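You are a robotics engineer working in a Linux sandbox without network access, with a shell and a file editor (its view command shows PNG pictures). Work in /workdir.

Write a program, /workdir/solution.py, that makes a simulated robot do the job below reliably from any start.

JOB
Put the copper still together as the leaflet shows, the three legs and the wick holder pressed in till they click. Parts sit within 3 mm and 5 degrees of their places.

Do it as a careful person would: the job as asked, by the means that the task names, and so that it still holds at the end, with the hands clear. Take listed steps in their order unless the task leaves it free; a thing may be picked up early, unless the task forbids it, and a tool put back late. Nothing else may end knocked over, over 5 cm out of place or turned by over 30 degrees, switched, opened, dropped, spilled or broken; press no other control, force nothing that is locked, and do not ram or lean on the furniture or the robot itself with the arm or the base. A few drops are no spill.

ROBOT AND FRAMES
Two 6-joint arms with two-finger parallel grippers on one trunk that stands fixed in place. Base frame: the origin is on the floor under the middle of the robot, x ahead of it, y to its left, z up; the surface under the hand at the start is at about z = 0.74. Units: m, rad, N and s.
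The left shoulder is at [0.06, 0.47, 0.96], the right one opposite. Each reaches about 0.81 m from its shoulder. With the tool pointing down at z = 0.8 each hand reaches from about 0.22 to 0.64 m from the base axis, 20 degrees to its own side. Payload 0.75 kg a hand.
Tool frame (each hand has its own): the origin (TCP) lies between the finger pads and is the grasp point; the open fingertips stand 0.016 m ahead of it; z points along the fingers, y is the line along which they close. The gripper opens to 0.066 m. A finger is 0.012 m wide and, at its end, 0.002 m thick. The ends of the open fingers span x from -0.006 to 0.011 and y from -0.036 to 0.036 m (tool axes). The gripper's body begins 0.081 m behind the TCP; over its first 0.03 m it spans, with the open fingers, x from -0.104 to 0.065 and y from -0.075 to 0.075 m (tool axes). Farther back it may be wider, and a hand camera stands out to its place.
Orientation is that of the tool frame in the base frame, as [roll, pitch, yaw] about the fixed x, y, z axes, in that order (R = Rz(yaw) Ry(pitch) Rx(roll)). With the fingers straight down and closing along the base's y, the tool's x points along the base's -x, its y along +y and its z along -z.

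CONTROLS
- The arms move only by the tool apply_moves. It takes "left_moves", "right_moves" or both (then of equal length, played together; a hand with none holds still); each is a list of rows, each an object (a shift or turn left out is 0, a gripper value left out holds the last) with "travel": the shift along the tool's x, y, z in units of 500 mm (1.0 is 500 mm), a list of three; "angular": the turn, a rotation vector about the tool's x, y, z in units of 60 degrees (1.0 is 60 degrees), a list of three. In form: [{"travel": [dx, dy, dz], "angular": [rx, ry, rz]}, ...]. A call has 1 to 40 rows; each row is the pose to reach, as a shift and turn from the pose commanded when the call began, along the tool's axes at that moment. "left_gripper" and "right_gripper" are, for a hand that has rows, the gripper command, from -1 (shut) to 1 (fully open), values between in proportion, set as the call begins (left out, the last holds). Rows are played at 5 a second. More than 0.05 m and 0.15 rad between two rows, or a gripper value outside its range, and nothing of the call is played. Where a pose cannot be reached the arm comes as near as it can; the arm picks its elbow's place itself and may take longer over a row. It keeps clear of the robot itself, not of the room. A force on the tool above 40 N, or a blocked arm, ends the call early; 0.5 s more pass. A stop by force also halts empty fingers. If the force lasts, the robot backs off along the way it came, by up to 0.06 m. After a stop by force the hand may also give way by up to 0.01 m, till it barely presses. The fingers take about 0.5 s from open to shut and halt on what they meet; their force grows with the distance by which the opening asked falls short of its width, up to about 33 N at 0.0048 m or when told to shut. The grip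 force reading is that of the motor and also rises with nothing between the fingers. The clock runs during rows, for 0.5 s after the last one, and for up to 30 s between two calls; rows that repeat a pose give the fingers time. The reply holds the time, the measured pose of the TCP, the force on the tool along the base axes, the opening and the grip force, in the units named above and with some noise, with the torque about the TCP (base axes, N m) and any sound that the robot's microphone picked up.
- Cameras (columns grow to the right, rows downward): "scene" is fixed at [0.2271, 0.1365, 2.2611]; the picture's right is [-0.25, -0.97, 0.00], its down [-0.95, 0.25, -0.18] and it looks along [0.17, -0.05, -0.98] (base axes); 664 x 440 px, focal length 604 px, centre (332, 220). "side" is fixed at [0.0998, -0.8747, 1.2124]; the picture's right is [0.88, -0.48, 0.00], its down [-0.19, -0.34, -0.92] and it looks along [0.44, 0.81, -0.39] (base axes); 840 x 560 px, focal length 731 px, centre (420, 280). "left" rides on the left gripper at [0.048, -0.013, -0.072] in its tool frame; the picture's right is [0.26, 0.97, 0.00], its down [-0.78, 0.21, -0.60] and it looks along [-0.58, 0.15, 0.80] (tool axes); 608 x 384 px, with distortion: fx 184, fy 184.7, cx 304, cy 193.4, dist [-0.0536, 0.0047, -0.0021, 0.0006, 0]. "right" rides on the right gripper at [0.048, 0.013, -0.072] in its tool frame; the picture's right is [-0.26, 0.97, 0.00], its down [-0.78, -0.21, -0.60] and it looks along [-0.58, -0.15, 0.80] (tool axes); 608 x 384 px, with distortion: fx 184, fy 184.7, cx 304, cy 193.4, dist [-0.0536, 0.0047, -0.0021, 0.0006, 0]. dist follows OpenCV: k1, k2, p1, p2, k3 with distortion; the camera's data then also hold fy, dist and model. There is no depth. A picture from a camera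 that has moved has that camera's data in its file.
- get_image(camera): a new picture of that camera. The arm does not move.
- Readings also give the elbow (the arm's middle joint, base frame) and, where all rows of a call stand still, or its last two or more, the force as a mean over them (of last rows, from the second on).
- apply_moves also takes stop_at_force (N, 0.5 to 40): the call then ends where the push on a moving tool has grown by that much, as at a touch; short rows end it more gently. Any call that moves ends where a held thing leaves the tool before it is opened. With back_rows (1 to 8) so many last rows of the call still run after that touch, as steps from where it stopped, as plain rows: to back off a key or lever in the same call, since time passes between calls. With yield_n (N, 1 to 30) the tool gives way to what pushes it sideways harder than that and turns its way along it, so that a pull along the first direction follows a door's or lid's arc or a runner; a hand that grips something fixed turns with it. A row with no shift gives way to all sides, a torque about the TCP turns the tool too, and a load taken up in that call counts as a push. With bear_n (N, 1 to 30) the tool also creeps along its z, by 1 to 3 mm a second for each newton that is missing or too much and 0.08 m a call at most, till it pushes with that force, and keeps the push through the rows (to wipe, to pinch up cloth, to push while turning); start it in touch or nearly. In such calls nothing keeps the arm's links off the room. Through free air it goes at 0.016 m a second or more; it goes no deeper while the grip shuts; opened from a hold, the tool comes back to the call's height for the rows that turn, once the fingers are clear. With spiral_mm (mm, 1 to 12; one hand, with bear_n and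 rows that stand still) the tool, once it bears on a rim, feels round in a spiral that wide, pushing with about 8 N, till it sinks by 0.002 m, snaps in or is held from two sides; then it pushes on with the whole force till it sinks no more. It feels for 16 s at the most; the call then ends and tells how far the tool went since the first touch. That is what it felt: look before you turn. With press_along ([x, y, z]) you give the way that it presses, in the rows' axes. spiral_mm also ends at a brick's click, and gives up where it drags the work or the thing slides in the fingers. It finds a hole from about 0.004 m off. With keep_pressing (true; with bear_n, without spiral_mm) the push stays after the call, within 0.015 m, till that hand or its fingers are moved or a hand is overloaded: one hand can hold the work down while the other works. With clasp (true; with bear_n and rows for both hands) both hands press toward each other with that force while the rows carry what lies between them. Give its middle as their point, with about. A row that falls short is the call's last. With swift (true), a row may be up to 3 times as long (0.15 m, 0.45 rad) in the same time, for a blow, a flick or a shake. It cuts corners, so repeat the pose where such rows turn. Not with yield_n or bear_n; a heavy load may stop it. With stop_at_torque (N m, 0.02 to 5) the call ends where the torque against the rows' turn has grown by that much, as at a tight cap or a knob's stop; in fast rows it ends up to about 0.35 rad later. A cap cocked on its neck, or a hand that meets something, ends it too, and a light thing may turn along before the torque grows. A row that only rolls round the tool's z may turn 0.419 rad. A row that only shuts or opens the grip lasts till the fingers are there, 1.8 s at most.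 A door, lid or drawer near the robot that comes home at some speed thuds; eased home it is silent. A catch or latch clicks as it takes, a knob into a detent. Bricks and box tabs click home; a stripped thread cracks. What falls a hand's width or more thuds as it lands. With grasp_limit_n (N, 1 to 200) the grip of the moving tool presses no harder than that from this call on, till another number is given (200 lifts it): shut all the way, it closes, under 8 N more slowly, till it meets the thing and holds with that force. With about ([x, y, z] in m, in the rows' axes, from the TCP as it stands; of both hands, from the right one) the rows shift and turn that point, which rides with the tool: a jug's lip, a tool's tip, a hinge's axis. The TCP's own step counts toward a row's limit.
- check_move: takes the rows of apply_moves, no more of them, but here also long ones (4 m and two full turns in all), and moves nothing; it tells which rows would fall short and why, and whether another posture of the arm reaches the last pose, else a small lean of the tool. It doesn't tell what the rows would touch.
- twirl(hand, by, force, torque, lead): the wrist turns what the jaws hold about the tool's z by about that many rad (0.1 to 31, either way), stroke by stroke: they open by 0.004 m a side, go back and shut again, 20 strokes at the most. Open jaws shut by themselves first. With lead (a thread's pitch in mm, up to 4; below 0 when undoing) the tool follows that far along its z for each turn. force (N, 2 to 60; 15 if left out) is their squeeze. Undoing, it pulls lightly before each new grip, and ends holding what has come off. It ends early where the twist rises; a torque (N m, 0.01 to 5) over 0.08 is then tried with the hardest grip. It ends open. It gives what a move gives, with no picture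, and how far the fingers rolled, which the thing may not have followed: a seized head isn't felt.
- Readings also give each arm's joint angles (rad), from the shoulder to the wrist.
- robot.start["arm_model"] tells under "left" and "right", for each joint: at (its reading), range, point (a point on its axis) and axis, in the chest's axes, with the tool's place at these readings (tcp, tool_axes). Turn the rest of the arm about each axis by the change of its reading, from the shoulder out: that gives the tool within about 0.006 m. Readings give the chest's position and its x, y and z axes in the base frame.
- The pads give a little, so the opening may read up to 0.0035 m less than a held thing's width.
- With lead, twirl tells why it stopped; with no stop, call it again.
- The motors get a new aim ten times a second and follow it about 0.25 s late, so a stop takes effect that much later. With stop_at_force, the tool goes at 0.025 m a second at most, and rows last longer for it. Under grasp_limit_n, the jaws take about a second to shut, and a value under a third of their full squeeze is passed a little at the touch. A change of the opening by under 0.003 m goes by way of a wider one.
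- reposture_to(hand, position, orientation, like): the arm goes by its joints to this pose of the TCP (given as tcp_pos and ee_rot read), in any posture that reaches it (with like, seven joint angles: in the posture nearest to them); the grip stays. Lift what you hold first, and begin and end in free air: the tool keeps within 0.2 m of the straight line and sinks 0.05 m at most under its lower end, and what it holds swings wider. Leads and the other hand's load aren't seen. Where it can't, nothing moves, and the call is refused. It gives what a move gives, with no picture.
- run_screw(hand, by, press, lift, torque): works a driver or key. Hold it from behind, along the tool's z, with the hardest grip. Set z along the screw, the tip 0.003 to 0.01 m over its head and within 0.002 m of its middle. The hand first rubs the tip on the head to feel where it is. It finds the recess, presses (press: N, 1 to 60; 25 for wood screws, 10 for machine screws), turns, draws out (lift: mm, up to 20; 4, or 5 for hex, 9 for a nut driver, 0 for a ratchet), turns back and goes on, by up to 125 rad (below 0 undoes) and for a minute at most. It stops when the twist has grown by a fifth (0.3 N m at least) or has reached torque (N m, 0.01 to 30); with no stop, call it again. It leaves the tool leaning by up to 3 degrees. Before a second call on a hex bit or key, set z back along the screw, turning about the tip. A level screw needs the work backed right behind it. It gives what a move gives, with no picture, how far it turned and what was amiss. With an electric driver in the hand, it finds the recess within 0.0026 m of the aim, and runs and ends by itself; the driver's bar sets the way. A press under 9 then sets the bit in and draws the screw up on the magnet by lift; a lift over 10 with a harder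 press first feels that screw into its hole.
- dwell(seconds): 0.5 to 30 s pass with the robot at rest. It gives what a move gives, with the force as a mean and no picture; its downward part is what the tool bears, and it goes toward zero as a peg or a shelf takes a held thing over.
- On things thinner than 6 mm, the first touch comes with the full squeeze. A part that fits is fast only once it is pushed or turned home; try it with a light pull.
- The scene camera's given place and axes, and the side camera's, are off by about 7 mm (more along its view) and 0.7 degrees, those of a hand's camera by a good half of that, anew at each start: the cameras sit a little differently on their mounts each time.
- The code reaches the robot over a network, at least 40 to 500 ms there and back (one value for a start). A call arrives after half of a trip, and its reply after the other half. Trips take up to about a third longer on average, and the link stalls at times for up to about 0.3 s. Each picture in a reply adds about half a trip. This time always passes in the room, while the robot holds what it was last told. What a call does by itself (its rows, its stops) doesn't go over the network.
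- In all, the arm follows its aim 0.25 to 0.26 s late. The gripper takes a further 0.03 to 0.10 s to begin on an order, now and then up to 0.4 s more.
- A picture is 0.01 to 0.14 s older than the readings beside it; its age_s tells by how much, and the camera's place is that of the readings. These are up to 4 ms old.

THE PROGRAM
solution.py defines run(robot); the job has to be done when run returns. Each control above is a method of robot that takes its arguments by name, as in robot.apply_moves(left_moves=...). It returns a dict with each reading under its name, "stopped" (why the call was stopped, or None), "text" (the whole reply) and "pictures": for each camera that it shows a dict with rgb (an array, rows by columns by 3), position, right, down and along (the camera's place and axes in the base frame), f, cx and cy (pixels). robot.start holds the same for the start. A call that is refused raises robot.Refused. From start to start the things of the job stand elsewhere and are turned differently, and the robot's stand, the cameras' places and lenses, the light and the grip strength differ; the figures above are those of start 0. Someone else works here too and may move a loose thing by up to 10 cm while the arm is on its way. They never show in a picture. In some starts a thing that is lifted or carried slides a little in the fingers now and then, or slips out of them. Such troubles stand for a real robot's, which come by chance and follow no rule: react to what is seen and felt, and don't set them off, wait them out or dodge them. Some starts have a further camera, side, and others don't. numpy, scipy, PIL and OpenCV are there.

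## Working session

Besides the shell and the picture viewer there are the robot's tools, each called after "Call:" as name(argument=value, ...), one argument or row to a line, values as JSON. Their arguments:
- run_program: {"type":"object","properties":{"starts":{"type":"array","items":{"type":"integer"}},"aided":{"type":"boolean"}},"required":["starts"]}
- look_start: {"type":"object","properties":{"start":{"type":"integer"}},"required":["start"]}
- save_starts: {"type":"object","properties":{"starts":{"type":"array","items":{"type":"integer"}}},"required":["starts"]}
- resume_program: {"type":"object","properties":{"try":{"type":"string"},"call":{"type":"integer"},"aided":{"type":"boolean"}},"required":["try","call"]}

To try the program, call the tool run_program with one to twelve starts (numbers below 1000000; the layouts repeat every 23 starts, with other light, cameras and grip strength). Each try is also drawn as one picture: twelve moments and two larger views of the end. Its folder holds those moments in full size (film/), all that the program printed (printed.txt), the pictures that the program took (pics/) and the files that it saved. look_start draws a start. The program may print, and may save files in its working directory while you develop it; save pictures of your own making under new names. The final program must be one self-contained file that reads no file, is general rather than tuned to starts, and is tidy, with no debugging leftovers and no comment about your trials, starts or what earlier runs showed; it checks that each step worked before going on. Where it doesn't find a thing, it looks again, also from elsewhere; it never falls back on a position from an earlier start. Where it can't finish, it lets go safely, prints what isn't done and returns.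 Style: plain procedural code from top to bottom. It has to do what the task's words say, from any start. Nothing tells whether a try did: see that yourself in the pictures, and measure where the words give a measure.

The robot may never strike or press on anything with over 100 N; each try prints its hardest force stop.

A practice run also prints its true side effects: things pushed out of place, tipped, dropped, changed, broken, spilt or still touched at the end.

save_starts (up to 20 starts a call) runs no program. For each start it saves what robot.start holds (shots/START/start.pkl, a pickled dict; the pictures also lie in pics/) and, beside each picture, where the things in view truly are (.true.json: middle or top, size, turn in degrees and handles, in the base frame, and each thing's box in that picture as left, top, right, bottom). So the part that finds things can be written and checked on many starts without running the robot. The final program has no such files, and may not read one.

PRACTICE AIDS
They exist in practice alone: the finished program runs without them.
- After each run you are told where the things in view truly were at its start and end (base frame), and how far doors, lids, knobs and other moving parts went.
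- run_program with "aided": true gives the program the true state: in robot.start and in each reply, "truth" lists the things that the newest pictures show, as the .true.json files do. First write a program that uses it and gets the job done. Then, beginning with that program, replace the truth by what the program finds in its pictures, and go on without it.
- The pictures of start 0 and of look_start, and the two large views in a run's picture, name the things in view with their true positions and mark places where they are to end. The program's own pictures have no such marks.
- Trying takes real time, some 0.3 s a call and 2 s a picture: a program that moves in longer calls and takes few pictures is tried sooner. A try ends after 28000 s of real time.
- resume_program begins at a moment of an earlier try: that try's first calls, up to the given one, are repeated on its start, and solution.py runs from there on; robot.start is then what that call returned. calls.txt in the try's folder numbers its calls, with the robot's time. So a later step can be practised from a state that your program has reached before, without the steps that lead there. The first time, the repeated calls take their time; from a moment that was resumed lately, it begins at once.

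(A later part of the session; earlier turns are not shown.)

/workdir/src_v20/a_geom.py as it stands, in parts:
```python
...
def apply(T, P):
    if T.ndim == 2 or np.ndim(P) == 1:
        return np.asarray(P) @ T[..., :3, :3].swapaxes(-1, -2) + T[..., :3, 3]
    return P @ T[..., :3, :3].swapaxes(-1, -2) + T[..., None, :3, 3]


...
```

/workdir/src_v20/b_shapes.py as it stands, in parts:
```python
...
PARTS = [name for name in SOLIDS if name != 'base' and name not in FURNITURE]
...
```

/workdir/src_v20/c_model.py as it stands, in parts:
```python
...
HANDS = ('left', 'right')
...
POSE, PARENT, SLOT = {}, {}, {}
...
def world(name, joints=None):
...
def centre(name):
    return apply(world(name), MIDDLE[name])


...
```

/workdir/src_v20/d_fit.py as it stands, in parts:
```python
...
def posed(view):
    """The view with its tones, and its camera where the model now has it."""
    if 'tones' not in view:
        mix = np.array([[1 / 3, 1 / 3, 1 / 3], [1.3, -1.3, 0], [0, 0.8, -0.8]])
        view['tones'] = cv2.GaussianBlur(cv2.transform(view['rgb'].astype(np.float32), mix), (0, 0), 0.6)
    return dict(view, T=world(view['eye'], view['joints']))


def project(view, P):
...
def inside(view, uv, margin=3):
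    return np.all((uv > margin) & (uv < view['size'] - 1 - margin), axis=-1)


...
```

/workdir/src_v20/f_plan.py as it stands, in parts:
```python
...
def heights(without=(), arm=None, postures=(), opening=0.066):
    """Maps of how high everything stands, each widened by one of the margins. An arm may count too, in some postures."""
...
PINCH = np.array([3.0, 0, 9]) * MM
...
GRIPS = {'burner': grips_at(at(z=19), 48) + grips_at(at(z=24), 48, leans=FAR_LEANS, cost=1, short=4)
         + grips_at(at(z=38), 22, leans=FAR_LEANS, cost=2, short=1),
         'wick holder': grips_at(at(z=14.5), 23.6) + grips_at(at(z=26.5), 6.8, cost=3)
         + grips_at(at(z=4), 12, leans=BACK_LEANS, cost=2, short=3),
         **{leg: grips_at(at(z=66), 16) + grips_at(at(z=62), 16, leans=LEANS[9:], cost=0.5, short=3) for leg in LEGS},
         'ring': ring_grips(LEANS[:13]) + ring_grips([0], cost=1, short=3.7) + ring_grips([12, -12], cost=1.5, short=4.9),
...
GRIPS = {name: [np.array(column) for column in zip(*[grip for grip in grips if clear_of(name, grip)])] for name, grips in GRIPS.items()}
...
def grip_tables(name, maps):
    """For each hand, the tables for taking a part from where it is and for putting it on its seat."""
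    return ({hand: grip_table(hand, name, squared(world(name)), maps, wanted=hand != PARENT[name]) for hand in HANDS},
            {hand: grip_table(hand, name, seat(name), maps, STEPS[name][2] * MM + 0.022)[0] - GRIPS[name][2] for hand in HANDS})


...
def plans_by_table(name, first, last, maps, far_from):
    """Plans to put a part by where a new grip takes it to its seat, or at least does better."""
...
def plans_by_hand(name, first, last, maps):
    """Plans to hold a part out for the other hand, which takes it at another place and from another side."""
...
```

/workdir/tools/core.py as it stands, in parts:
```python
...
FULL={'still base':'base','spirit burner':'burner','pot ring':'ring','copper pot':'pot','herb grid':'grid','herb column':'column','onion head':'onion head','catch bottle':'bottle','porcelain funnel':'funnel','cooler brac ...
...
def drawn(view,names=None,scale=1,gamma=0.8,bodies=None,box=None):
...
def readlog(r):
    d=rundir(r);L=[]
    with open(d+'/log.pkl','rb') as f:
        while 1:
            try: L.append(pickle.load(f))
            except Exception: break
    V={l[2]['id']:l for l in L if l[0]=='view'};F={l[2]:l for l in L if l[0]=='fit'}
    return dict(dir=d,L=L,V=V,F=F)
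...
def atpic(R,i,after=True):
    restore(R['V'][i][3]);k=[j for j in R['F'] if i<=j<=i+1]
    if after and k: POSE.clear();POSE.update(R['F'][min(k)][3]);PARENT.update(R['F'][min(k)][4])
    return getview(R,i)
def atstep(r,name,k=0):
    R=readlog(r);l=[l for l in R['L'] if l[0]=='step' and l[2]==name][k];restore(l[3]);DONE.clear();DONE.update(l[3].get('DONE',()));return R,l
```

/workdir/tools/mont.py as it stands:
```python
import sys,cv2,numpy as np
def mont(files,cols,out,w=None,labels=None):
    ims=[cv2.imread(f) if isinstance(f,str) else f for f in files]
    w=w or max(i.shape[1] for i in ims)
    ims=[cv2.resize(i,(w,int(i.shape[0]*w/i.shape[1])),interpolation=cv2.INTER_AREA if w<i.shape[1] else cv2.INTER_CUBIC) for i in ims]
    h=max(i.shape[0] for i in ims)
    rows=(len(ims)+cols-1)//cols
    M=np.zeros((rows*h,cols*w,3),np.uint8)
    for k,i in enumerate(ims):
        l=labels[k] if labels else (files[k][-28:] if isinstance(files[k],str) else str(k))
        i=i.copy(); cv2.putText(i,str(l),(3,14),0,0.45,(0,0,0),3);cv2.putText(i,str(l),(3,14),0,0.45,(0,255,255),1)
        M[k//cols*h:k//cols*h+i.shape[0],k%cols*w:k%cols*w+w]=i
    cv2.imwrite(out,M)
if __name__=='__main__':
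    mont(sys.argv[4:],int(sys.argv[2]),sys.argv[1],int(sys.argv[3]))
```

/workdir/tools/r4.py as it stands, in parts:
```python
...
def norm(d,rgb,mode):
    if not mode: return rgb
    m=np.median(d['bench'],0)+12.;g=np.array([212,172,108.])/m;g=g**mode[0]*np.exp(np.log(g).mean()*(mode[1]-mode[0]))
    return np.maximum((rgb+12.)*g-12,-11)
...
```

Call:
run_program(
  starts=[92,93,94,95,96,97,98,99],
  aided=true,
)

```text
start 92: the program ran to its end; ended at 801 s after 390 calls; force stops 0; side effects: none; picture: runs/022_start92/film.png
truly, at the start (base frame, m): still base middle [0.532, 0.051, 0.827], turned -87.0 degrees; spirit burner middle [0.506, 0.468, 0.767], turned 143.0 degrees; pot ring middle [0.368, 0.41, 0.759], turned -91.0 degrees; copper pot middle [0.327, 0.292, 0.783], turned -165.0 degrees; herb grid middle [0.712, 0.417, 0.753], turned 160.0 degrees; herb column middle [0.507, 0.246, 0.771], turned -96.0 degrees; onion head middle [0.368, -0.402, 0.771], turned -87.0 degrees; catch bottle middle [0.59, -0.433, 0.758], turned 3.0 degrees; porcelain funnel middle [0.325, -0.145, 0.766], turned 175.0 degrees; cooler bracket middle [0.343, 0.123, 0.755], turned -58.0 degrees; cooling pot middle [0.506, -0.231, 0.787], turned 141.0 degrees; cooling coil middle [0.357, -0.023, 0.784], turned -49.0 degrees; swan neck pipe middle [0.584, -0.26, 0.787], turned -91.0 degrees; thermometer middle [0.366, 0.508, 0.751], turned -19.0 degrees; wick holder middle [0.49, 0.391, 0.762], turned -176.0 degrees; stand leg middle [0.584, 0.439, 0.793], turned -91.0 degrees
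truly, at the end (base frame, m): still base middle [0.532, 0.051, 0.827], turned -88.0 degrees; spirit burner middle [0.525, 0.116, 0.777], turned 105.0 degrees; pot ring middle [0.525, 0.115, 0.833], turned -88.0 degrees; copper pot middle [0.505, 0.2, 0.825], turned -159.0 degrees; herb grid middle [0.712, 0.417, 0.753], turned 160.0 degrees; herb column middle [0.503, 0.246, 0.771], turned -89.0 degrees; onion head middle [0.368, -0.402, 0.771], turned -87.0 degrees; catch bottle middle [0.59, -0.433, 0.758], turned 3.0 degrees; porcelain funnel middle [0.325, -0.145, 0.766], turned 175.0 degrees; cooler bracket middle [0.343, 0.123, 0.755], turned -58.0 degrees; cooling pot middle [0.506, -0.231, 0.787], turned 141.0 degrees; cooling coil middle [0.357, -0.023, 0.784], turned -49.0 degrees; swan neck pipe middle [0.584, -0.26, 0.787], turned -91.0 degrees; thermometer middle [0.366, 0.508, 0.751], turned -19.0 degrees; wick holder middle [0.525, 0.116, 0.802], turned 155.0 degrees; stand leg middle [0.505, 0.077, 0.796], turned -177.0 degrees
Not in place: pot, grid, column, onion head, bottle, funnel, bracket, cooling pot, coil, pipe, thermometer
calls 390 pics 176 cpu 291 wall 1260 mem 411

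start 93: the program ran to its end; ended at 908 s after 443 calls; force stops 0; side effects: none; picture: runs/022_start93/film.png
truly, at the start (base frame, m): still base middle [0.409, 0.048, 0.827], turned -45.0 degrees; spirit burner middle [0.279, 0.301, 0.759], turned -145.0 degrees; pot ring middle [0.375, 0.412, 0.759], turned -90.0 degrees; copper pot middle [0.391, 0.258, 0.783], turned 157.0 degrees; herb grid middle [0.533, 0.409, 0.761], turned -169.0 degrees; herb column middle [0.52, 0.243, 0.771], turned 148.0 degrees; onion head middle [0.52, -0.206, 0.774], turned 103.0 degrees; catch bottle middle [0.575, -0.435, 0.77], turned -135.0 degrees; porcelain funnel middle [0.481, -0.375, 0.766], turned -34.0 degrees; cooler bracket middle [0.312, -0.163, 0.763], turned -85.0 degrees; cooling pot middle [0.384, -0.411, 0.779], turned 61.0 degrees; cooling coil middle [0.677, -0.335, 0.784], turned 131.0 degrees; swan neck pipe middle [0.584, -0.256, 0.787], turned -92.0 degrees; thermometer middle [0.754, 0.358, 0.751], turned -80.0 degrees; wick holder middle [0.643, 0.294, 0.752], turned 89.0 degrees; stand leg middle [0.59, 0.445, 0.793], turned -90.0 degrees
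truly, at the end (base frame, m): still base middle [0.494, 0.074, 0.827], turned -46.0 degrees; spirit burner middle [0.446, 0.118, 0.777], turned 178.0 degrees; pot ring middle [0.447, 0.118, 0.833], turned -166.0 degrees; copper pot middle [0.447, 0.117, 0.862], turned 151.0 degrees; herb grid middle [0.522, 0.252, 0.761], turned -172.0 degrees; herb column middle [0.52, 0.245, 0.771], turned 148.0 degrees; onion head middle [0.52, -0.206, 0.774], turned 103.0 degrees; catch bottle middle [0.575, -0.435, 0.77], turned -135.0 degrees; porcelain funnel middle [0.481, -0.375, 0.766], turned -34.0 degrees; cooler bracket middle [0.312, -0.163, 0.763], turned -85.0 degrees; cooling pot middle [0.384, -0.411, 0.779], turned 61.0 degrees; cooling coil middle [0.677, -0.335, 0.784], turned 131.0 degrees; swan neck pipe middle [0.584, -0.256, 0.787], turned -92.0 degrees; thermometer middle [0.754, 0.358, 0.751], turned -80.0 degrees; wick holder middle [0.446, 0.118, 0.802], turned -162.0 degrees; stand leg middle [0.457, 0.076, 0.796], turned -146.0 degrees
Not in place: grid, column, onion head, bottle, funnel, bracket, cooling pot, coil, pipe, thermometer
calls 443 pics 198 cpu 275 wall 1374 mem 415

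start 94: the program ran to its end; ended at 1671 s after 762 calls; force stops 0; side effects: none; picture: runs/022_start94/film.png
truly, at the start (base frame, m): still base middle [0.547, 0.089, 0.827], turned -77.0 degrees; spirit burner middle [0.693, 0.37, 0.759], turned -41.0 degrees; pot ring middle [0.375, 0.462, 0.759], turned -90.0 degrees; copper pot middle [0.325, 0.33, 0.783], turned -78.0 degrees; herb grid middle [0.398, 0.222, 0.753], turned 95.0 degrees; herb column middle [0.345, 0.126, 0.763], turned 15.0 degrees; onion head middle [0.502, -0.132, 0.774], turned -89.0 degrees; catch bottle middle [0.693, -0.181, 0.77], turned 160.0 degrees; porcelain funnel middle [0.416, -0.372, 0.758], turned 67.0 degrees; cooler bracket middle [0.356, -0.064, 0.76], turned 29.0 degrees; cooling pot middle [0.508, -0.362, 0.779], turned 74.0 degrees; cooling coil middle [0.339, -0.287, 0.792], turned -109.0 degrees; swan neck pipe middle [0.583, -0.219, 0.787], turned -89.0 degrees; thermometer middle [0.399, 0.557, 0.751], turned 33.0 degrees; wick holder middle [0.555, 0.451, 0.762], turned -7.0 degrees; stand leg middle [0.59, 0.495, 0.793], turned -90.0 degrees
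truly, at the end (base frame, m): still base middle [0.547, 0.089, 0.827], turned -77.0 degrees; spirit burner middle [0.529, 0.151, 0.777], turned -58.0 degrees; pot ring middle [0.528, 0.152, 0.833], turned -77.0 degrees; copper pot middle [0.527, 0.152, 0.862], turned -85.0 degrees; herb grid middle [0.528, 0.151, 0.894], turned 68.0 degrees; herb column middle [0.528, 0.151, 0.91], turned 28.0 degrees; onion head middle [0.528, 0.152, 0.95], turned -52.0 degrees; catch bottle middle [0.561, 0.011, 0.788], turned 90.0 degrees; porcelain funnel middle [0.562, 0.012, 0.822], turned 20.0 degrees; cooler bracket middle [0.574, 0.013, 0.897], turned -77.0 degrees; cooling pot middle [0.899, 0.014, 0.772], turned 135.0 degrees; cooling coil middle [0.339, -0.287, 0.792], turned -109.0 degrees; swan neck pipe middle [0.583, -0.218, 0.787], turned -89.0 degrees; thermometer middle [0.399, 0.557, 0.751], turned 33.0 degrees; wick holder middle [0.528, 0.152, 0.803], turned -36.0 degrees; stand leg middle [0.572, 0.162, 0.796], turned -37.0 degrees
Not in place: cooling pot, coil, pipe, thermometer
calls 762 pics 325 cpu 354 wall 2006 mem 459

start 95: the program ran to its end; ended at 679 s after 319 calls; force stops 0; side effects: none; picture: runs/022_start95/film.png
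truly, at the start (base frame, m): still base middle [0.482, 0.042, 0.827], turned -89.0 degrees; spirit burner middle [0.698, 0.476, 0.759], turned -173.0 degrees; pot ring middle [0.375, 0.412, 0.759], turned -90.0 degrees; copper pot middle [0.335, 0.045, 0.775], turned 122.0 degrees; herb grid middle [0.356, 0.169, 0.753], turned -63.0 degrees; herb column middle [0.499, 0.222, 0.77], turned 93.0 degrees; onion head middle [0.454, -0.446, 0.766], turned -154.0 degrees; catch bottle middle [0.481, -0.142, 0.778], turned 113.0 degrees; porcelain funnel middle [0.415, -0.266, 0.766], turned 126.0 degrees; cooler bracket middle [0.275, -0.147, 0.759], turned -179.0 degrees; cooling pot middle [0.672, -0.252, 0.779], turned 8.0 degrees; cooling coil middle [0.338, -0.255, 0.792], turned -129.0 degrees; swan neck pipe middle [0.595, -0.255, 0.787], turned -90.0 degrees; thermometer middle [0.295, 0.315, 0.751], turned -29.0 degrees; wick holder middle [0.665, 0.407, 0.754], turned 146.0 degrees; stand leg middle [0.59, 0.445, 0.793], turned -90.0 degrees
truly, at the end (base frame, m): still base middle [0.482, 0.042, 0.827], turned -89.0 degrees; spirit burner middle [0.478, 0.107, 0.777], turned 167.0 degrees; pot ring middle [0.501, 0.239, 0.783], turned -83.0 degrees; copper pot middle [0.335, 0.045, 0.775], turned 122.0 degrees; herb grid middle [0.356, 0.169, 0.753], turned -63.0 degrees; herb column middle [0.494, 0.217, 0.768], turned 101.0 degrees; onion head middle [0.454, -0.446, 0.766], turned -154.0 degrees; catch bottle middle [0.481, -0.142, 0.778], turned 113.0 degrees; porcelain funnel middle [0.415, -0.266, 0.766], turned 126.0 degrees; cooler bracket middle [0.275, -0.147, 0.759], turned -179.0 degrees; cooling pot middle [0.672, -0.252, 0.779], turned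 8.0 degrees; cooling coil middle [0.338, -0.255, 0.792], turned -129.0 degrees; swan neck pipe middle [0.595, -0.255, 0.787], turned -90.0 degrees; thermometer middle [0.295, 0.315, 0.751], turned -29.0 degrees; wick holder middle [0.478, 0.107, 0.803], turned 7.0 degrees; stand leg middle [0.456, 0.069, 0.796], turned 155.0 degrees
Not in place: ring, pot, grid, column, onion head, bottle, funnel, bracket, cooling pot, coil, pipe, thermometer
calls 319 pics 135 cpu 212 wall 1044 mem 414

start 96: the program ran to its end; ended at 938 s after 389 calls; force stops 0; side effects: still grid on the floor; picture: runs/022_start96/film.png
truly, at the start (base frame, m): still base middle [0.538, 0.029, 0.827], turned -91.0 degrees; spirit burner middle [0.711, 0.327, 0.759], turned 87.0 degrees; pot ring middle [0.356, 0.428, 0.759], turned -90.0 degrees; copper pot middle [0.334, 0.277, 0.783], turned 42.0 degrees; herb grid middle [0.33, 0.158, 0.753], turned -164.0 degrees; herb column middle [0.442, 0.253, 0.771], turned 102.0 degrees; onion head middle [0.414, -0.169, 0.774], turned -122.0 degrees; catch bottle middle [0.31, -0.237, 0.778], turned 98.0 degrees; porcelain funnel middle [0.443, -0.401, 0.758], turned 82.0 degrees; cooler bracket middle [0.356, 0.002, 0.755], turned -114.0 degrees; cooling pot middle [0.677, -0.215, 0.779], turned 76.0 degrees; cooling coil middle [0.359, -0.405, 0.788], turned -159.0 degrees; swan neck pipe middle [0.595, -0.255, 0.787], turned -90.0 degrees; thermometer middle [0.53, 0.475, 0.759], turned 97.0 degrees; wick holder middle [0.688, 0.383, 0.754], turned -76.0 degrees; stand leg middle [0.572, 0.461, 0.793], turned -90.0 degrees
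truly, at the end (base frame, m): still base middle [0.538, 0.029, 0.827], turned -91.0 degrees; spirit burner middle [0.534, 0.094, 0.777], turned 86.0 degrees; pot ring middle [0.536, 0.093, 0.833], turned 149.0 degrees; copper pot middle [0.536, 0.093, 0.862], turned 21.0 degrees; herb grid middle [-0.093, 0.354, 0.013], turned -152.0 degrees; herb column middle [0.442, 0.253, 0.771], turned 102.0 degrees; onion head middle [0.414, -0.169, 0.774], turned -122.0 degrees; catch bottle middle [0.31, -0.237, 0.778], turned 98.0 degrees; porcelain funnel middle [0.443, -0.401, 0.758], turned 82.0 degrees; cooler bracket middle [0.356, 0.002, 0.755], turned -114.0 degrees; cooling pot middle [0.677, -0.215, 0.779], turned 76.0 degrees; cooling coil middle [0.359, -0.405, 0.788], turned -159.0 degrees; swan neck pipe middle [0.595, -0.255, 0.787], turned -90.0 degrees; thermometer middle [0.53, 0.475, 0.759], turned 98.0 degrees; wick holder middle [0.534, 0.094, 0.802], turned -117.0 degrees; stand leg middle [0.512, 0.056, 0.796], turned 179.0 degrees
Not in place: grid, column, onion head, bottle, funnel, bracket, cooling pot, coil, pipe, thermometer
calls 389 pics 171 cpu 224 wall 1244 mem 388

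start 97: the program ran to its end; ended at 853 s after 443 calls; force stops 0; side effects: still head is still touched; picture: runs/022_start97/film.png
truly, at the start (base frame, m): still base middle [0.537, 0.095, 0.827], turned -87.0 degrees; spirit burner middle [0.544, 0.556, 0.762], turned 59.0 degrees; pot ring middle [0.375, 0.462, 0.759], turned -90.0 degrees; copper pot middle [0.502, 0.319, 0.783], turned -3.0 degrees; herb grid middle [0.729, 0.471, 0.753], turned -115.0 degrees; herb column middle [0.374, 0.192, 0.763], turned 10.0 degrees; onion head middle [0.386, 0.095, 0.766], turned 98.0 degrees; catch bottle middle [0.269, -0.273, 0.758], turned 94.0 degrees; porcelain funnel middle [0.441, -0.289, 0.766], turned 44.0 degrees; cooler bracket middle [0.362, -0.026, 0.755], turned -15.0 degrees; cooling pot middle [0.549, -0.376, 0.779], turned 136.0 degrees; cooling coil middle [0.409, -0.149, 0.792], turned 174.0 degrees; swan neck pipe middle [0.595, -0.205, 0.787], turned -90.0 degrees; thermometer middle [0.43, 0.302, 0.759], turned -92.0 degrees; wick holder middle [0.285, 0.208, 0.754], turned 114.0 degrees; stand leg middle [0.59, 0.495, 0.793], turned -90.0 degrees
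truly, at the end (base frame, m): still base middle [0.589, 0.089, 0.827], turned -88.0 degrees; spirit burner middle [0.582, 0.154, 0.777], turned 31.0 degrees; pot ring middle [0.583, 0.153, 0.833], turned 152.0 degrees; copper pot middle [0.583, 0.153, 0.862], turned -11.0 degrees; herb grid middle [0.584, 0.152, 0.894], turned -153.0 degrees; herb column middle [0.583, 0.153, 0.91], turned 44.0 degrees; onion head middle [0.115, -0.032, 0.166], turned -45.0 degrees; catch bottle middle [0.269, -0.273, 0.758], turned 94.0 degrees; porcelain funnel middle [0.441, -0.289, 0.766], turned 44.0 degrees; cooler bracket middle [0.362, -0.026, 0.755], turned -15.0 degrees; cooling pot middle [0.549, -0.376, 0.779], turned 136.0 degrees; cooling coil middle [0.409, -0.149, 0.792], turned 174.0 degrees; swan neck pipe middle [0.595, -0.205, 0.787], turned -90.0 degrees; thermometer middle [0.43, 0.302, 0.759], turned -92.0 degrees; wick holder middle [0.582, 0.154, 0.802], turned 105.0 degrees; stand leg middle [0.562, 0.115, 0.796], turned 172.0 degrees
Not in place: onion head, bottle, funnel, bracket, cooling pot, coil, pipe, thermometer
calls 443 pics 189 cpu 252 wall 1357 mem 416

start 98: the program ran to its end; ended at 1229 s after 729 calls; force stops 0; side effects: none; picture: runs/022_start98/film.png
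truly, at the start (base frame, m): still base middle [0.541, 0.078, 0.827], turned -93.0 degrees; spirit burner middle [0.419, 0.289, 0.767], turned -63.0 degrees; pot ring middle [0.382, 0.415, 0.759], turned -89.0 degrees; copper pot middle [0.363, 0.17, 0.775], turned 147.0 degrees; herb grid middle [0.756, 0.331, 0.753], turned -31.0 degrees; herb column middle [0.391, -0.009, 0.763], turned -42.0 degrees; onion head middle [0.505, -0.157, 0.774], turned -85.0 degrees; catch bottle middle [0.299, 0.037, 0.77], turned -19.0 degrees; porcelain funnel middle [0.535, -0.43, 0.758], turned 95.0 degrees; cooler bracket middle [0.393, -0.153, 0.763], turned -112.0 degrees; cooling pot middle [0.346, -0.385, 0.787], turned 78.0 degrees; cooling coil middle [0.441, -0.394, 0.789], turned 7.0 degrees; swan neck pipe middle [0.593, -0.238, 0.787], turned -85.0 degrees; thermometer middle [0.282, 0.395, 0.751], turned -104.0 degrees; wick holder middle [0.331, 0.335, 0.762], turned 179.0 degrees; stand leg middle [0.596, 0.452, 0.793], turned -89.0 degrees
truly, at the end (base frame, m): still base middle [0.541, 0.078, 0.827], turned -93.0 degrees; spirit burner middle [0.541, 0.143, 0.777], turned -68.0 degrees; pot ring middle [0.541, 0.142, 0.833], turned -93.0 degrees; copper pot middle [0.541, 0.143, 0.862], turned 162.0 degrees; herb grid middle [0.542, 0.142, 0.894], turned -35.0 degrees; herb column middle [0.542, 0.142, 0.91], turned -15.0 degrees; onion head middle [0.542, 0.143, 0.95], turned -122.0 degrees; catch bottle middle [0.534, -0.002, 0.788], turned -33.0 degrees; porcelain funnel middle [0.534, -0.002, 0.822], turned 51.0 degrees; cooler bracket middle [0.547, -0.003, 0.896], turned -93.0 degrees; cooling pot middle [0.534, -0.002, 0.884], turned 173.0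 degrees; cooling coil middle [0.533, -0.002, 0.903], turned 123.0 degrees; swan neck pipe middle [0.538, 0.071, 0.973], turned -94.0 degrees; thermometer middle [0.542, 0.143, 1.007], turned -7.0 degrees; wick holder middle [0.541, 0.143, 0.802], turned -154.0 degrees; stand leg middle [0.517, 0.106, 0.796], turned 177.0 degrees
calls 729 pics 307 cpu 278 wall 1716 mem 387

start 99: the program ran to its end; ended at 1203 s after 649 calls; force stops 0; side effects: none; picture: runs/022_start99/film.png
truly, at the start (base frame, m): still base middle [0.522, -0.07, 0.827], turned -88.0 degrees; spirit burner middle [0.496, 0.294, 0.767], turned 117.0 degrees; pot ring middle [0.381, 0.323, 0.759], turned -92.0 degrees; copper pot middle [0.365, 0.039, 0.775], turned -146.0 degrees; herb grid middle [0.695, 0.365, 0.753], turned -68.0 degrees; herb column middle [0.335, -0.094, 0.763], turned -105.0 degrees; onion head middle [0.413, -0.543, 0.766], turned 173.0 degrees; catch bottle middle [0.358, -0.379, 0.778], turned 167.0 degrees; porcelain funnel middle [0.539, -0.311, 0.766], turned 177.0 degrees; cooler bracket middle [0.294, -0.266, 0.761], turned 24.0 degrees; cooling pot middle [0.519, -0.512, 0.779], turned 63.0 degrees; cooling coil middle [0.394, -0.18, 0.784], turned -88.0 degrees; swan neck pipe middle [0.595, -0.355, 0.787], turned -90.0 degrees; thermometer middle [0.518, 0.111, 0.751], turned 29.0 degrees; wick holder middle [0.658, 0.245, 0.751], turned -163.0 degrees; stand leg middle [0.597, 0.35, 0.793], turned -92.0 degrees
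truly, at the end (base frame, m): still base middle [0.521, -0.07, 0.827], turned -88.0 degrees; spirit burner middle [0.516, -0.005, 0.777], turned 118.0 degrees; pot ring middle [0.515, -0.004, 0.833], turned 32.0 degrees; copper pot middle [0.516, -0.004, 0.862], turned -164.0 degrees; herb grid middle [0.515, -0.004, 0.894], turned -87.0 degrees; herb column middle [0.516, -0.004, 0.91], turned -93.0 degrees; onion head middle [0.516, -0.005, 0.95], turned -45.0 degrees; catch bottle middle [0.52, -0.149, 0.788], turned 119.0 degrees; porcelain funnel middle [0.52, -0.149, 0.822], turned -162.0 degrees; cooler bracket middle [0.377, -0.263, 0.754], turned -26.0 degrees; cooling pot middle [0.519, -0.512, 0.779], turned 63.0 degrees; cooling coil middle [0.395, -0.177, 0.784], turned -86.0 degrees; swan neck pipe middle [0.595, -0.355, 0.787], turned -90.0 degrees; thermometer middle [0.518, 0.111, 0.751], turned 29.0 degrees; wick holder middle [0.516, -0.006, 0.802], turned -152.0 degrees; stand leg middle [0.495, -0.044, 0.796], turned -130.0 degrees
Not in place: bracket, cooling pot, coil, pipe, thermometer
calls 649 pics 275 cpu 351 wall 1765 mem 407
```

```bash
cd /workdir; for s in 92 93 94 95 96 97 98 99; do echo "=== $s"; grep -E "DROP|left the tool|thud" runs/022_start$s/trace.txt | cut -c1-130; echo ...; n=$(grep -n -E "DROP|left the tool" runs/022_start$s/trace.txt | tail -1 | cut -d: -f1); tail -n +$n runs/022_start$s/trace.txt | grep -v -E "down|check|FINAL" | uniq -f3 | head -22 | cut -c1-130; done
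```

```text
=== 92
[279 p125 468s] DROP pot way [486.9 237.7 984. ]
[280 p125 470s] REPLY ['heard: thud']
...
[279 p125 468s] DROP pot way [486.9 237.7 984. ]
[280 p125 470s] REPLY ['heard: thud']
[286 p126 482s] examine pot 12.41 [490.7 227.3 757.6] 1
[292 p129 500s] recognise pot -1 0.18
[292 p129 500s] examine pot 12.36 [489.9 227.7 752.5] 1
[297 p132 516s] recognise pot -2 0.19
[297 p132 516s] examine pot 8.66 [506.  212.3 816.5] 1
[302 p135 529s] recognise pot -4 0.19
[335 p150 640s] examine pot 13.23 [491.7 226.  757.2] 1
[341 p153 655s] recognise pot -4 0.2
[341 p153 655s] examine pot 6.25 [508.3 187.4 775.5] 1
[347 p156 671s] recognise pot -6 0.22
[347 p156 671s] examine pot 3.52 [500.1 220.4 804.9] 1
[353 p159 686s] recognise pot -1 0.18
[353 p159 686s] examine pot 1.42 [462.4 175.5 810.4] 1
[358 p162 698s] recognise pot 1 0.21
=== 93
[329 p147 600s] DROP grid way [517.3 232.5 967.1]
[330 p147 602s] REPLY ['heard: thud']
...
[329 p147 600s] DROP grid way [517.3 232.5 967.1]
[330 p147 602s] REPLY ['heard: thud']
[336 p148 621s] examine grid 4.75 [634.3 555.2 760.3] 1
[342 p151 636s] recognise grid -3 0.32
[342 p151 636s] examine grid 3.38 [756.  642.4 765.3] 1
[348 p154 649s] recognise grid -21 0.06
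[348 p154 649s] examine grid 3.06 [797.9 616.8 765.7] 1
[354 p157 659s] recognise grid 0 0.19
[387 p172 754s] examine grid 4.93 [634.2 555.2 760.1] 1
[393 p175 769s] recognise grid -7 0.24
[393 p175 769s] examine grid 3.49 [755.6 643.7 765.6] 1
[399 p178 782s] recognise grid -13 0.18
[399 p178 782s] examine grid 3.1 [798.9 615.7 765.6] 1
[405 p181 792s] recognise grid 1 0.19
[420 p188 834s] examine grid 1.56 [609.6 274.9 767.9] 8
[426 p191 854s] recognise grid -1 0.33
=== 94
[367 p166 820s] DROP grid way [ 471.3  180.1 1004.5]
[368 p166 822s] REPLY ['heard: thud, thud']
[492 p216 1063s] DROP bottle way [ 451.6 -315.4 1140.1]
[493 p216 1065s] REPLY ['heard: thud']
[608 p261 1294s] DROP bracket lift [356.1 -30.8 789.5]
[684 p292 1431s] DROP cooling pot way [ 565.8 -283.1  899. ]
...
[684 p292 1431s] DROP cooling pot way [ 565.8 -283.1  899. ]
[691 p293 1449s] examine cooling pot 0.58 [459.6 105.1 789.1] 1
[697 p296 1466s] recognise cooling pot -21 0.21
=== 95
[131 p57 278s] DROP first leg lift [592.6 364.3 828.7]
[247 p105 473s] DROP ring way [490.  248.4 971.1]
[248 p105 474s] REPLY ['heard: thud']
...
[247 p105 473s] DROP ring way [490.  248.4 971.1]
[248 p105 474s] REPLY ['heard: thud']
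=== 96
[287 p126 609s] DROP grid way [ 245.8  254.  1045.8]
[288 p126 611s] REPLY ['heard: thud, thud, thud']
...
[287 p126 609s] DROP grid way [ 245.8  254.  1045.8]
[288 p126 611s] REPLY ['heard: thud, thud, thud']
[294 p127 629s] examine grid 3.1 [240.3 168.2 765.9] 1
[300 p130 647s] recognise grid -6 0.32
[300 p130 647s] examine grid 0.42 [ 403.9 -336.8  747.7] 1
[306 p133 665s] recognise grid -4 0.24
[339 p148 774s] examine grid 3.4 [229.8 174.1 762.9] 1
[345 p151 791s] recognise grid -13 0.23
[345 p151 791s] examine grid 0.54 [ 403.2 -335.6  747.5] 1
[351 p154 809s] recognise grid -3 0.27
[351 p154 809s] examine grid 0.21 [ 586.6 -188.3  773.6] 1
[357 p157 826s] recognise grid -2 0.25
=== 97
[317 p139 528s] DROP column lift [371.7 196.5 794. ]
[371 p159 630s] DROP onion head way [ 493.3  119.6 1071.4]
[372 p159 631s] REPLY ['heard: thud, thud']
...
[371 p159 630s] DROP onion head way [ 493.3  119.6 1071.4]
[372 p159 631s] REPLY ['heard: thud, thud']
=== 98
[361 p155 613s] DROP onion head way [553.  -92.7 967.5]
[362 p155 615s] REPLY ['heard: thud']
[481 p206 835s] DROP bracket lift [ 379.5 -149.6  795.4]
[558 p237 952s] DROP cooling pot way [ 470.  -178.8  929.5]
[559 p237 954s] REPLY ['heard: thud']
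...
[558 p237 952s] DROP cooling pot way [ 470.  -178.8  929.5]
[559 p237 954s] REPLY ['heard: thud']
[565 p238 973s] examine cooling pot 22.65 [ 468.3 -180.1  747.9] 1
[571 p241 989s] recognise cooling pot 59 0.55
[571 p241 989s] STEP cooling pot
[571 p241 989s] plan cooling pot right -2.36 False
[574 p242 997s] pick cooling pot 0.65 [16.1  0.4 48.2  0.5 21.5 -5.1]
[576 p243 999s] pick cooling pot 0.65 [ 8.3  0.6 24.2  0.9  2.6 -2. ]
[578 p244 1001s] pick cooling pot 0.64 [ 1.7  1.5  1.  -0.6  1.1 -2.6]
[580 p245 1003s] pick cooling pot 0.61 [ 0.8  1.2 -0.2 -0.5 -1.6 -1.4]
[582 p245 1005s] shut 57.3 32.9
[584 p246 1008s] lifted 57.3 0.65 [-0.1 -0.   0.1 -7.4  0.3  4.6]
[607 p254 1039s] PLACED cooling pot 1.1 -0.02 0.53 [ 81.   -3.1 104.3] [  1.1   0.2 -36.3]
[607 p254 1039s] STEP coil
[607 p254 1039s] plan coil right -2.78 False
[610 p255 1047s] pick coil 0.58 [18.3 -2.8 48.1 12.4 -1.4 -5.6]
[612 p256 1049s] pick coil 0.57 [11.9 -1.7 22.8  2.   3.7 -6.3]
[614 p257 1051s] pick coil 0.53 [ 1.7 -1.6  0.3  3.1 -0.6  2.2]
[616 p258 1052s] pick coil 0.53 [ 1.5 -1.  -0.   1.7 -0.7  1.5]
[618 p259 1054s] pick coil 0.54 [ 0.8 -0.4  0.2 -0.1  0.8  0.9]
[620 p259 1056s] shut 18.4 33.2
[622 p260 1058s] lifted 18.4 0.49 [-0.1 -0.1 -0.3  1.6  0.2 -1.4]
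=== 99
[476 p208 866s] DROP onion head lift [ 411.7 -549.   801.3]
[574 p249 1029s] DROP funnel way [ 550.9 -312.9 1038.9]
[575 p249 1031s] REPLY ['heard: thud']
[633 p271 1141s] DROP bracket way [ 380.8 -231.4 1012.8]
[634 p271 1143s] REPLY ['heard: thud']
...
[633 p271 1141s] DROP bracket way [ 380.8 -231.4 1012.8]
[634 p271 1143s] REPLY ['heard: thud']
[641 p272 1168s] examine bracket 15.26 [ 384.7 -250.5  765.3] 1
[647 p275 1183s] recognise bracket 72 0.68
[647 p275 1183s] STEP bracket
[647 p275 1183s] plan bracket left -inf False
[647 p275 1183s] STEP bracket
[647 p275 1183s] plan bracket left -inf False
[647 p275 1183s] STEP bracket
[647 p275 1183s] plan bracket left -inf False
[647 p275 1183s] STEP bracket
[647 p275 1183s] plan bracket left -inf False
[647 p275 1183s] STEP bracket
[647 p275 1183s] plan bracket left -inf False
[647 p275 1183s] STEP bracket
[647 p275 1183s] plan bracket left -inf False
[647 p275 1183s] STEP bracket
[647 p275 1183s] plan bracket left -inf False
[647 p275 1183s] STEP bracket
[647 p275 1183s] plan bracket left -inf False
```

```bash
cd /workdir; cat > tools/x1.py <<'EOF'
from core import *
ims=[];lab=[]
for r,name in (('92','pot'),('93','grid'),('94','cooling pot'),('95','ring'),('99','bracket')):
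    R=readlog('022_start'+r)
    last=[t for i in sorted(R['V']) if R['V'][i][4] for t in R['V'][i][4] if FULL.get(t['name'])==name][-1];print(r,last)
    c=np.array(last['centre']);start={'92':125,'93':147,'94':292,'95':105,'99':271}[r]
    cand=[]
    for i in sorted(R['V']):
        if i>start:
            v=posed(atpic(R,i));u=project(v,c)
            if inside(v,u,20) and (c-v['T'][:3,3])@v['T'][:3,2]>0: cand.append((np.linalg.norm(c-v['T'][:3,3])/v['f'][0]+0.00002*np.linalg.norm(u-v['c'])/10,i))
    sc=[i for i in sorted(R['V']) if i>start and R['V'][i][2]['eye']=='scene eye'][:1]
    for i in sc+[i for _,i in sorted(cand)[:3]]:
        ims.append(drawn(atpic(R,i),scale=300,box=(c,0.2)));lab.append(f'{r} {i}')
mont(ims,4,'/workdir/v/a.png',300,lab)
EOF
cd tools; python3 x1.py
```

```text
92 {'name': 'copper pot', 'centre': [0.505, 0.2, 0.825], 'size': [0.084, 0.084, 0.07], 'yaw': -159.0, 'tilt': 23, 'foot_top_z': [0.771, 0.879]}
93 {'name': 'herb grid', 'centre': [0.522, 0.252, 0.761], 'size': [0.05, 0.05, 0.026], 'yaw': -172.0, 'tilt': 133, 'foot_top_z': [0.728, 0.794]}
94 {'name': 'cooling pot', 'centre': [0.899, 0.014, 0.772], 'size': [0.066, 0.066, 0.078], 'yaw': 135.0, 'tilt': 82, 'foot_top_z': [0.721, 0.823]}
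95 {'name': 'pot ring', 'centre': [0.501, 0.239, 0.783], 'size': [0.108, 0.106, 0.005], 'yaw': -83.0, 'tilt': 37, 'foot_top_z': [0.738, 0.827]}
99 {'name': 'cooler bracket', 'centre': [0.377, -0.263, 0.754], 'size': [0.072, 0.099, 0.03], 'yaw': -26.0, 'tilt': 163, 'foot_top_z': [0.726, 0.783]}
```

View /workdir/v/a.png

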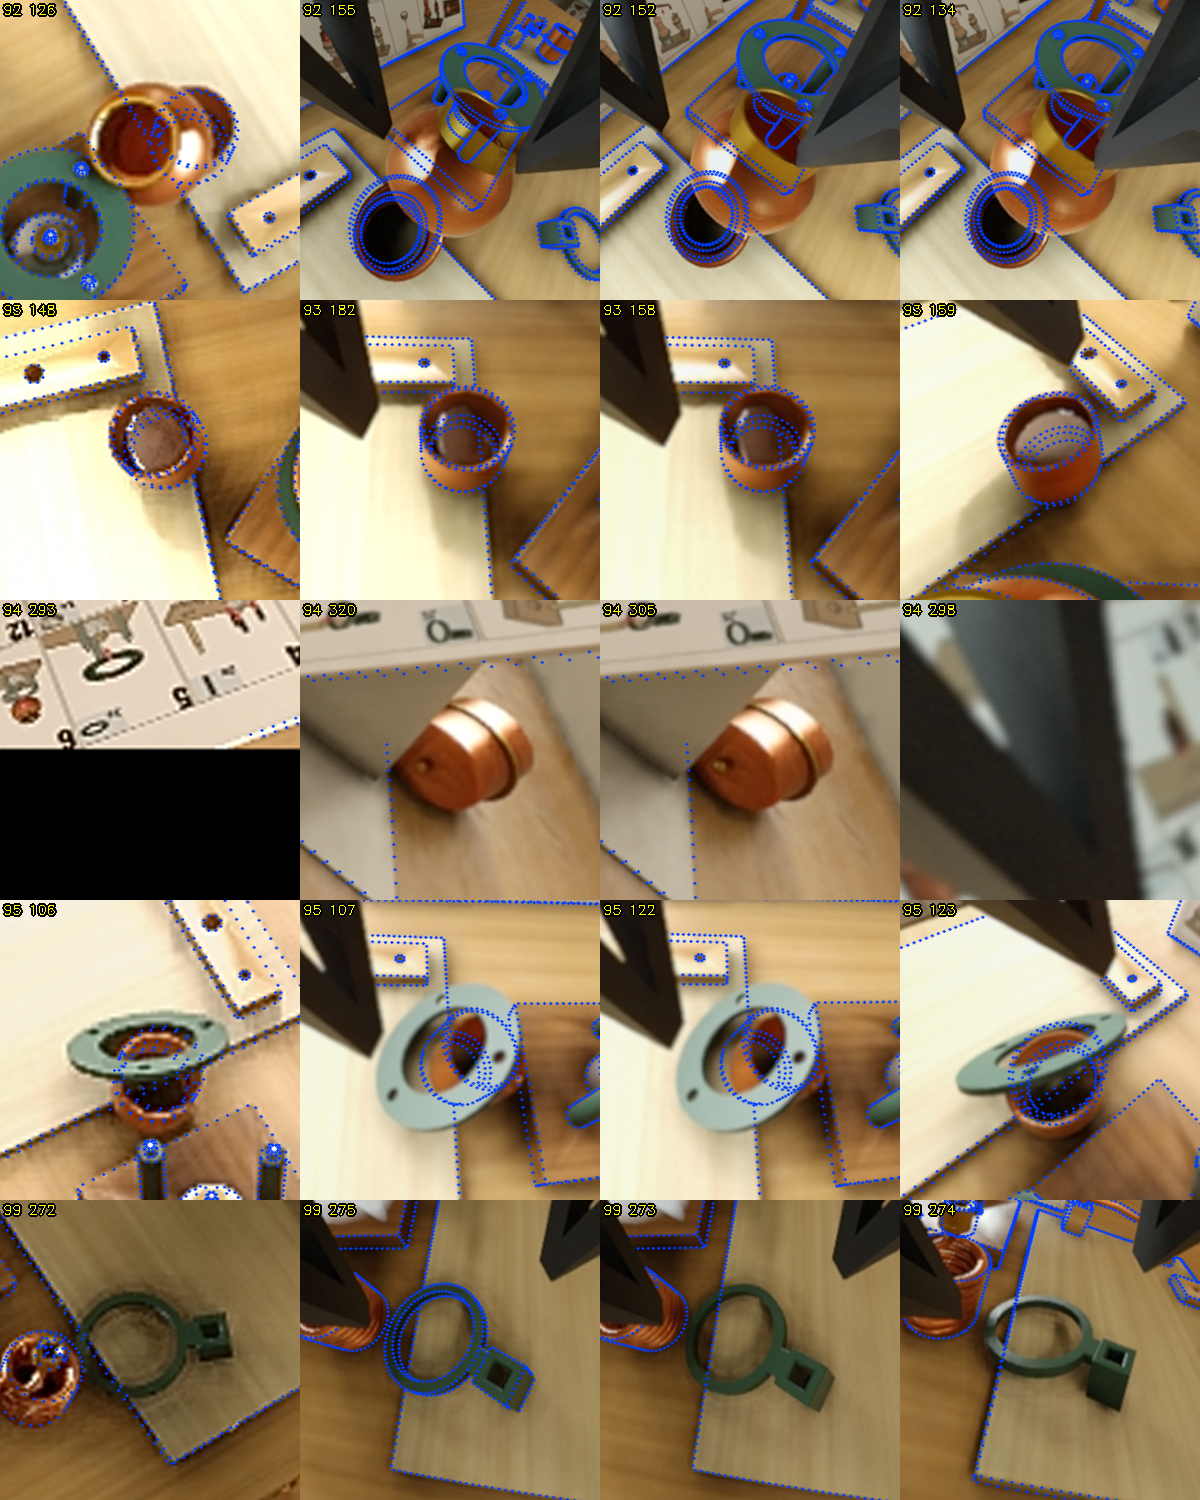

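```bash
cd /workdir; cat > tools/x1.py <<'EOF'
from core import *
R,l=atstep('022_start99','bracket',1)
name='bracket';print(world(name),centre(name));maps=heights([name]);first,last=grip_tables(name,maps)
for h in HANDS: print(h,np.isfinite(first[h][0]).sum(),first[h][0].max(),np.isfinite(last[h]).sum(),last[h].max())
print(len(GRIPS[name][0]))
for k in np.flatnonzero(np.isfinite(first['right'][0])): print(k,first['right'][0][k],apply(GRIPS[name][0][k],PINCH)*1000,GRIPS[name][0][k][:3,2],GRIPS[name][1][k])
print(sorted([m for m,p in plans_by_table(name,first,last,maps,())])[-3:])
print(sorted([m for m,p in plans_by_hand(name,first,last,maps)])[-3:])
print({n:centre(n) for n in PARTS if PARENT[n] is None})
for h in HANDS:
  print(h,[(int(k),round(last[h][k],1)) for k in np.flatnonzero(np.isfinite(last[h]))])
EOF
cd tools; python3 x1.py
```

```text
[[ 0.89 -0.43 -0.13  0.39]
 [-0.45 -0.85 -0.26 -0.25]
 [ 0.    0.29 -0.96  0.76]
 [ 0.    0.    0.    1.  ]] [ 0.38 -0.25  0.75]
left 0 -inf 0 -inf
right 60 -0.5288476800524012 67 -1.7096905160348739
325
61 -4.2519399611159905 [ 0. 52. 21.] [-0.   -0.71  0.71] 0.0218
62 -2.158858977469698 [ 0. 52. 21.] [-0.   -0.5   0.87] 0.0218
63 -1.5327788015351669 [ 0. 52. 21.] [-0.   -0.26  0.97] 0.0218
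85 -3.761531291559634 [ 0. 52. 21.] [ 0.   -0.87  0.5 ] 0.0218
86 -3.1465303439730823 [ 0. 52. 21.] [ 0.   -0.71  0.71] 0.0218
87 -2.728189132684389 [ 0. 52. 21.] [ 0.   -0.5   0.87] 0.0218
88 -2.808392174107447 [ 0. 52. 21.] [ 0.   -0.26  0.97] 0.0218
90 -3.8261217058476062 [ 0. 52. 21.] [0. 0. 1.] 0.0218
139 -5.013193538509091 [ 0. 52.  5.] [-0.   -0.87  0.5 ] 0.0218
140 -3.8745162277217684 [ 0. 52.  5.] [-0.   -0.83  0.56] 0.0218
141 -3.0270316307944047 [ 0. 52.  5.] [-0.   -0.79  0.62] 0.0218
142 -2.6302459227958472 [ 0. 52.  5.] [-0.   -0.74  0.67] 0.0218
143 -2.243823708333034 [ 0. 52.  5.] [-0.   -0.69  0.72] 0.0218
144 -1.7817959225083533 [ 0. 52.  5.] [-0.   -0.64  0.77] 0.0218
146 -0.7635565808885896 [ 0. 52.  5.] [-0.   -0.5   0.87] 0.0218
148 -0.5288476800524012 [ 0. 52.  5.] [-0.   -0.26  0.97] 0.0218
149 -2.0819732202736043 [ 0. 52.  5.] [ 0.   -0.87  0.5 ] 0.0218
150 -1.9469333419080388 [ 0. 52.  5.] [ 0.   -0.83  0.56] 0.0218
151 -1.7922921812191686 [ 0. 52.  5.] [ 0.   -0.79  0.62] 0.0218
152 -1.702370553130579 [ 0. 52.  5.] [ 0.   -0.74  0.67] 0.0218
153 -1.7002758534912596 [ 0. 52.  5.] [ 0.   -0.69  0.72] 0.0218
155 -1.6671017298669824 [ 0. 52.  5.] [ 0.   -0.64  0.77] 0.0218
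157 -1.5155473514751225 [ 0. 52.  5.] [ 0.   -0.5   0.87] 0.0218
159 -1.805301595480241 [ 0. 52.  5.] [ 0.   -0.26  0.97] 0.0218
160 -7.483420746520659 [ 0. 52.  5.] [-0.    0.26  0.97] 0.0218
238 -2.073320168031594 [32.9  0.   0. ] [ 0.   -0.74  0.67] 0.006200000000000001
240 -2.017776092320027 [32.9  0.   0. ] [ 0.   -0.69  0.72] 0.006200000000000001
242 -1.9328398029937963 [32.9  0.   0. ] [ 0.   -0.64  0.77] 0.006200000000000001
244 -1.9797390447443661 [32.9  0.   0. ] [ 0.   -0.5   0.87] 0.006200000000000001
246 -3.0116291402233832 [32.9  0.   0. ] [ 0.   -0.26  0.97] 0.006200000000000001
248 -3.150333322639166 [32.9  0.   0. ] [-0.   -0.79  0.62] 0.006200000000000001
250 -2.7331597095042977 [32.9  0.   0. ] [-0.   -0.74  0.67] 0.006200000000000001
252 -2.2836554294211306 [32.9  0.   0. ] [-0.   -0.69  0.72] 0.006200000000000001
254 -1.8194322088319708 [32.9  0.   0. ] [-0.   -0.64  0.77] 0.006200000000000001
256 -1.151063698748383 [32.9  0.   0. ] [-0.   -0.5   0.87] 0.006200000000000001
258 -0.9191062770831131 [32.9  0.   0. ] [-0.   -0.26  0.97] 0.006200000000000001
278 -0.9721792411739386 [29.82 13.9   0.  ] [ 0.21 -0.45  0.87] 0.006200000000000001
280 -0.9887694337888853 [29.82 13.9   0.  ] [ 0.11 -0.23  0.97] 0.006200000000000001
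281 -2.391645084960678 [-29.82  13.9    0.  ] [-0.33 -0.71  0.62] 0.006200000000000001
283 -2.166352080270002 [-29.82  13.9    0.  ] [-0.31 -0.67  0.67] 0.006200000000000001
285 -1.938501062745029 [-29.82  13.9    0.  ] [-0.29 -0.63  0.72] 0.006200000000000001
287 -1.7196236344676166 [-29.82  13.9    0.  ] [-0.27 -0.58  0.77] 0.006200000000000001
289 -1.2729945553936837 [-29.82  13.9    0.  ] [-0.21 -0.45  0.87] 0.006200000000000001
291 -0.9148619470843038 [-29.82  13.9    0.  ] [-0.11 -0.23  0.97] 0.006200000000000001
293 -1.4353457160432765 [-29.82  13.9    0.  ] [-0.31 -0.67  0.67] 0.006200000000000001
295 -1.3971859119708183 [-29.82  13.9    0.  ] [-0.29 -0.63  0.72] 0.006200000000000001
297 -1.3919100954952146 [-29.82  13.9    0.  ] [-0.27 -0.58  0.77] 0.006200000000000001
299 -1.4506726312042857 [-29.82  13.9    0.  ] [-0.21 -0.45  0.87] 0.006200000000000001
301 -2.5160146352210075 [-29.82  13.9    0.  ] [-0.11 -0.23  0.97] 0.006200000000000001
303 -4.189389443086188 [-32.9   0.    0. ] [-0.   -0.79  0.62] 0.006200000000000001
305 -3.822211694334717 [-32.9   0.    0. ] [-0.   -0.74  0.67] 0.006200000000000001
307 -3.3460780162848116 [-32.9   0.    0. ] [-0.   -0.69  0.72] 0.006200000000000001
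309 -2.617052146296444 [-32.9   0.    0. ] [-0.   -0.64  0.77] 0.006200000000000001
311 -1.12332247141859 [-32.9   0.    0. ] [-0.   -0.5   0.87] 0.006200000000000001
313 -1.0457003231821345 [-32.9   0.    0. ] [-0.   -0.26  0.97] 0.006200000000000001
315 -2.854673450197848 [-32.9   0.    0. ] [-0.   -0.74  0.67] 0.006200000000000001
317 -2.914625225227195 [-32.9   0.    0. ] [-0.   -0.69  0.72] 0.006200000000000001
319 -2.7712666001126425 [-32.9   0.    0. ] [-0.   -0.64  0.77] 0.006200000000000001
321 -2.138802312331799 [-32.9   0.    0. ] [-0.   -0.5   0.87] 0.006200000000000001
323 -3.7019463303165034 [-32.9   0.    0. ] [-0.   -0.26  0.97] 0.006200000000000001
[np.float64(-inf), np.float64(-inf), np.float64(-inf)]
[]
{'bracket': array([ 0.38, -0.25,  0.75]), 'cooling pot': array([ 0.52, -0.52,  0.78]), 'coil': array([ 0.4 , -0.18,  0.78]), 'pipe': array([ 0.6 , -0.36,  0.79]), 'thermometer': array([0.52, 0.11, 0.75])}
left []
right [(6, np.float64(-2.6)), (8, np.float64(-2.3)), (10, np.float64(-2.4)), (12, np.float64(-2.6)), (14, np.float64(-2.8)), (16, np.float64(-3.2)), (25, np.float64(-2.5)), (27, np.float64(-2.1)), (29, np.float64(-2.5)), (31, np.float64(-2.8)), (33, np.float64(-3.3)), (35, np.float64(-3.8)), (37, np.float64(-4.6)), (39, np.float64(-5.5)), (43, np.float64(-1.7)), (45, np.float64(-1.8)), (47, np.float64(-2.1)), (49, np.float64(-2.4)), (51, np.float64(-2.9)), (53, np.float64(-3.6)), (56, np.float64(-5.9)), (69, np.float64(-3.0)), (71, np.float64(-3.0)), (73, np.float64(-3.0)), (75, np.float64(-3.1)), (77, np.float64(-3.1)), (79, np.float64(-3.3)), (81, np.float64(-3.9)), (103, np.float64(-4.7)), (105, np.float64(-4.9)), (107, np.float64(-5.4)), (109, np.float64(-6.2)), (111, np.float64(-7.0)), (113, np.float64(-7.7)), (120, np.float64(-11.0)), (128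, np.float64(-5.9)), (130, np.float64(-5.9)), (132, np.float64(-6.1)), (134, np.float64(-6.5)), (136, np.float64(-6.8)), (138, np.float64(-7.0)), (172, np.float64(-12.8)), (173, np.float64(-12.6)), (175, np.float64(-12.7)), (177, np.float64(-12.7)), (179, np.float64(-12.9)), (180, np.float64(-13.5)), (182, np.float64(-16.5)), (184, np.float64(-15.1)), (186, np.float64(-14.9)), (187, np.float64(-14.7)), (188, np.float64(-14.6)), (189, np.float64(-14.7)), (190, np.float64(-14.8)), (192, np.float64(-13.1)), (194, np.float64(-13.2)), (195, np.float64(-13.3)), (196, np.float64(-13.5)), (197, np.float64(-13.9)), (198, np.float64(-14.6)), (217, np.float64(-14.7)), (219, np.float64(-13.5)), (221, np.float64(-15.6)), (225, np.float64(-18.5)), (228, np.float64(-15.4)), (230, np.float64(-14.6)), (232, np.float64(-18.0))]
```

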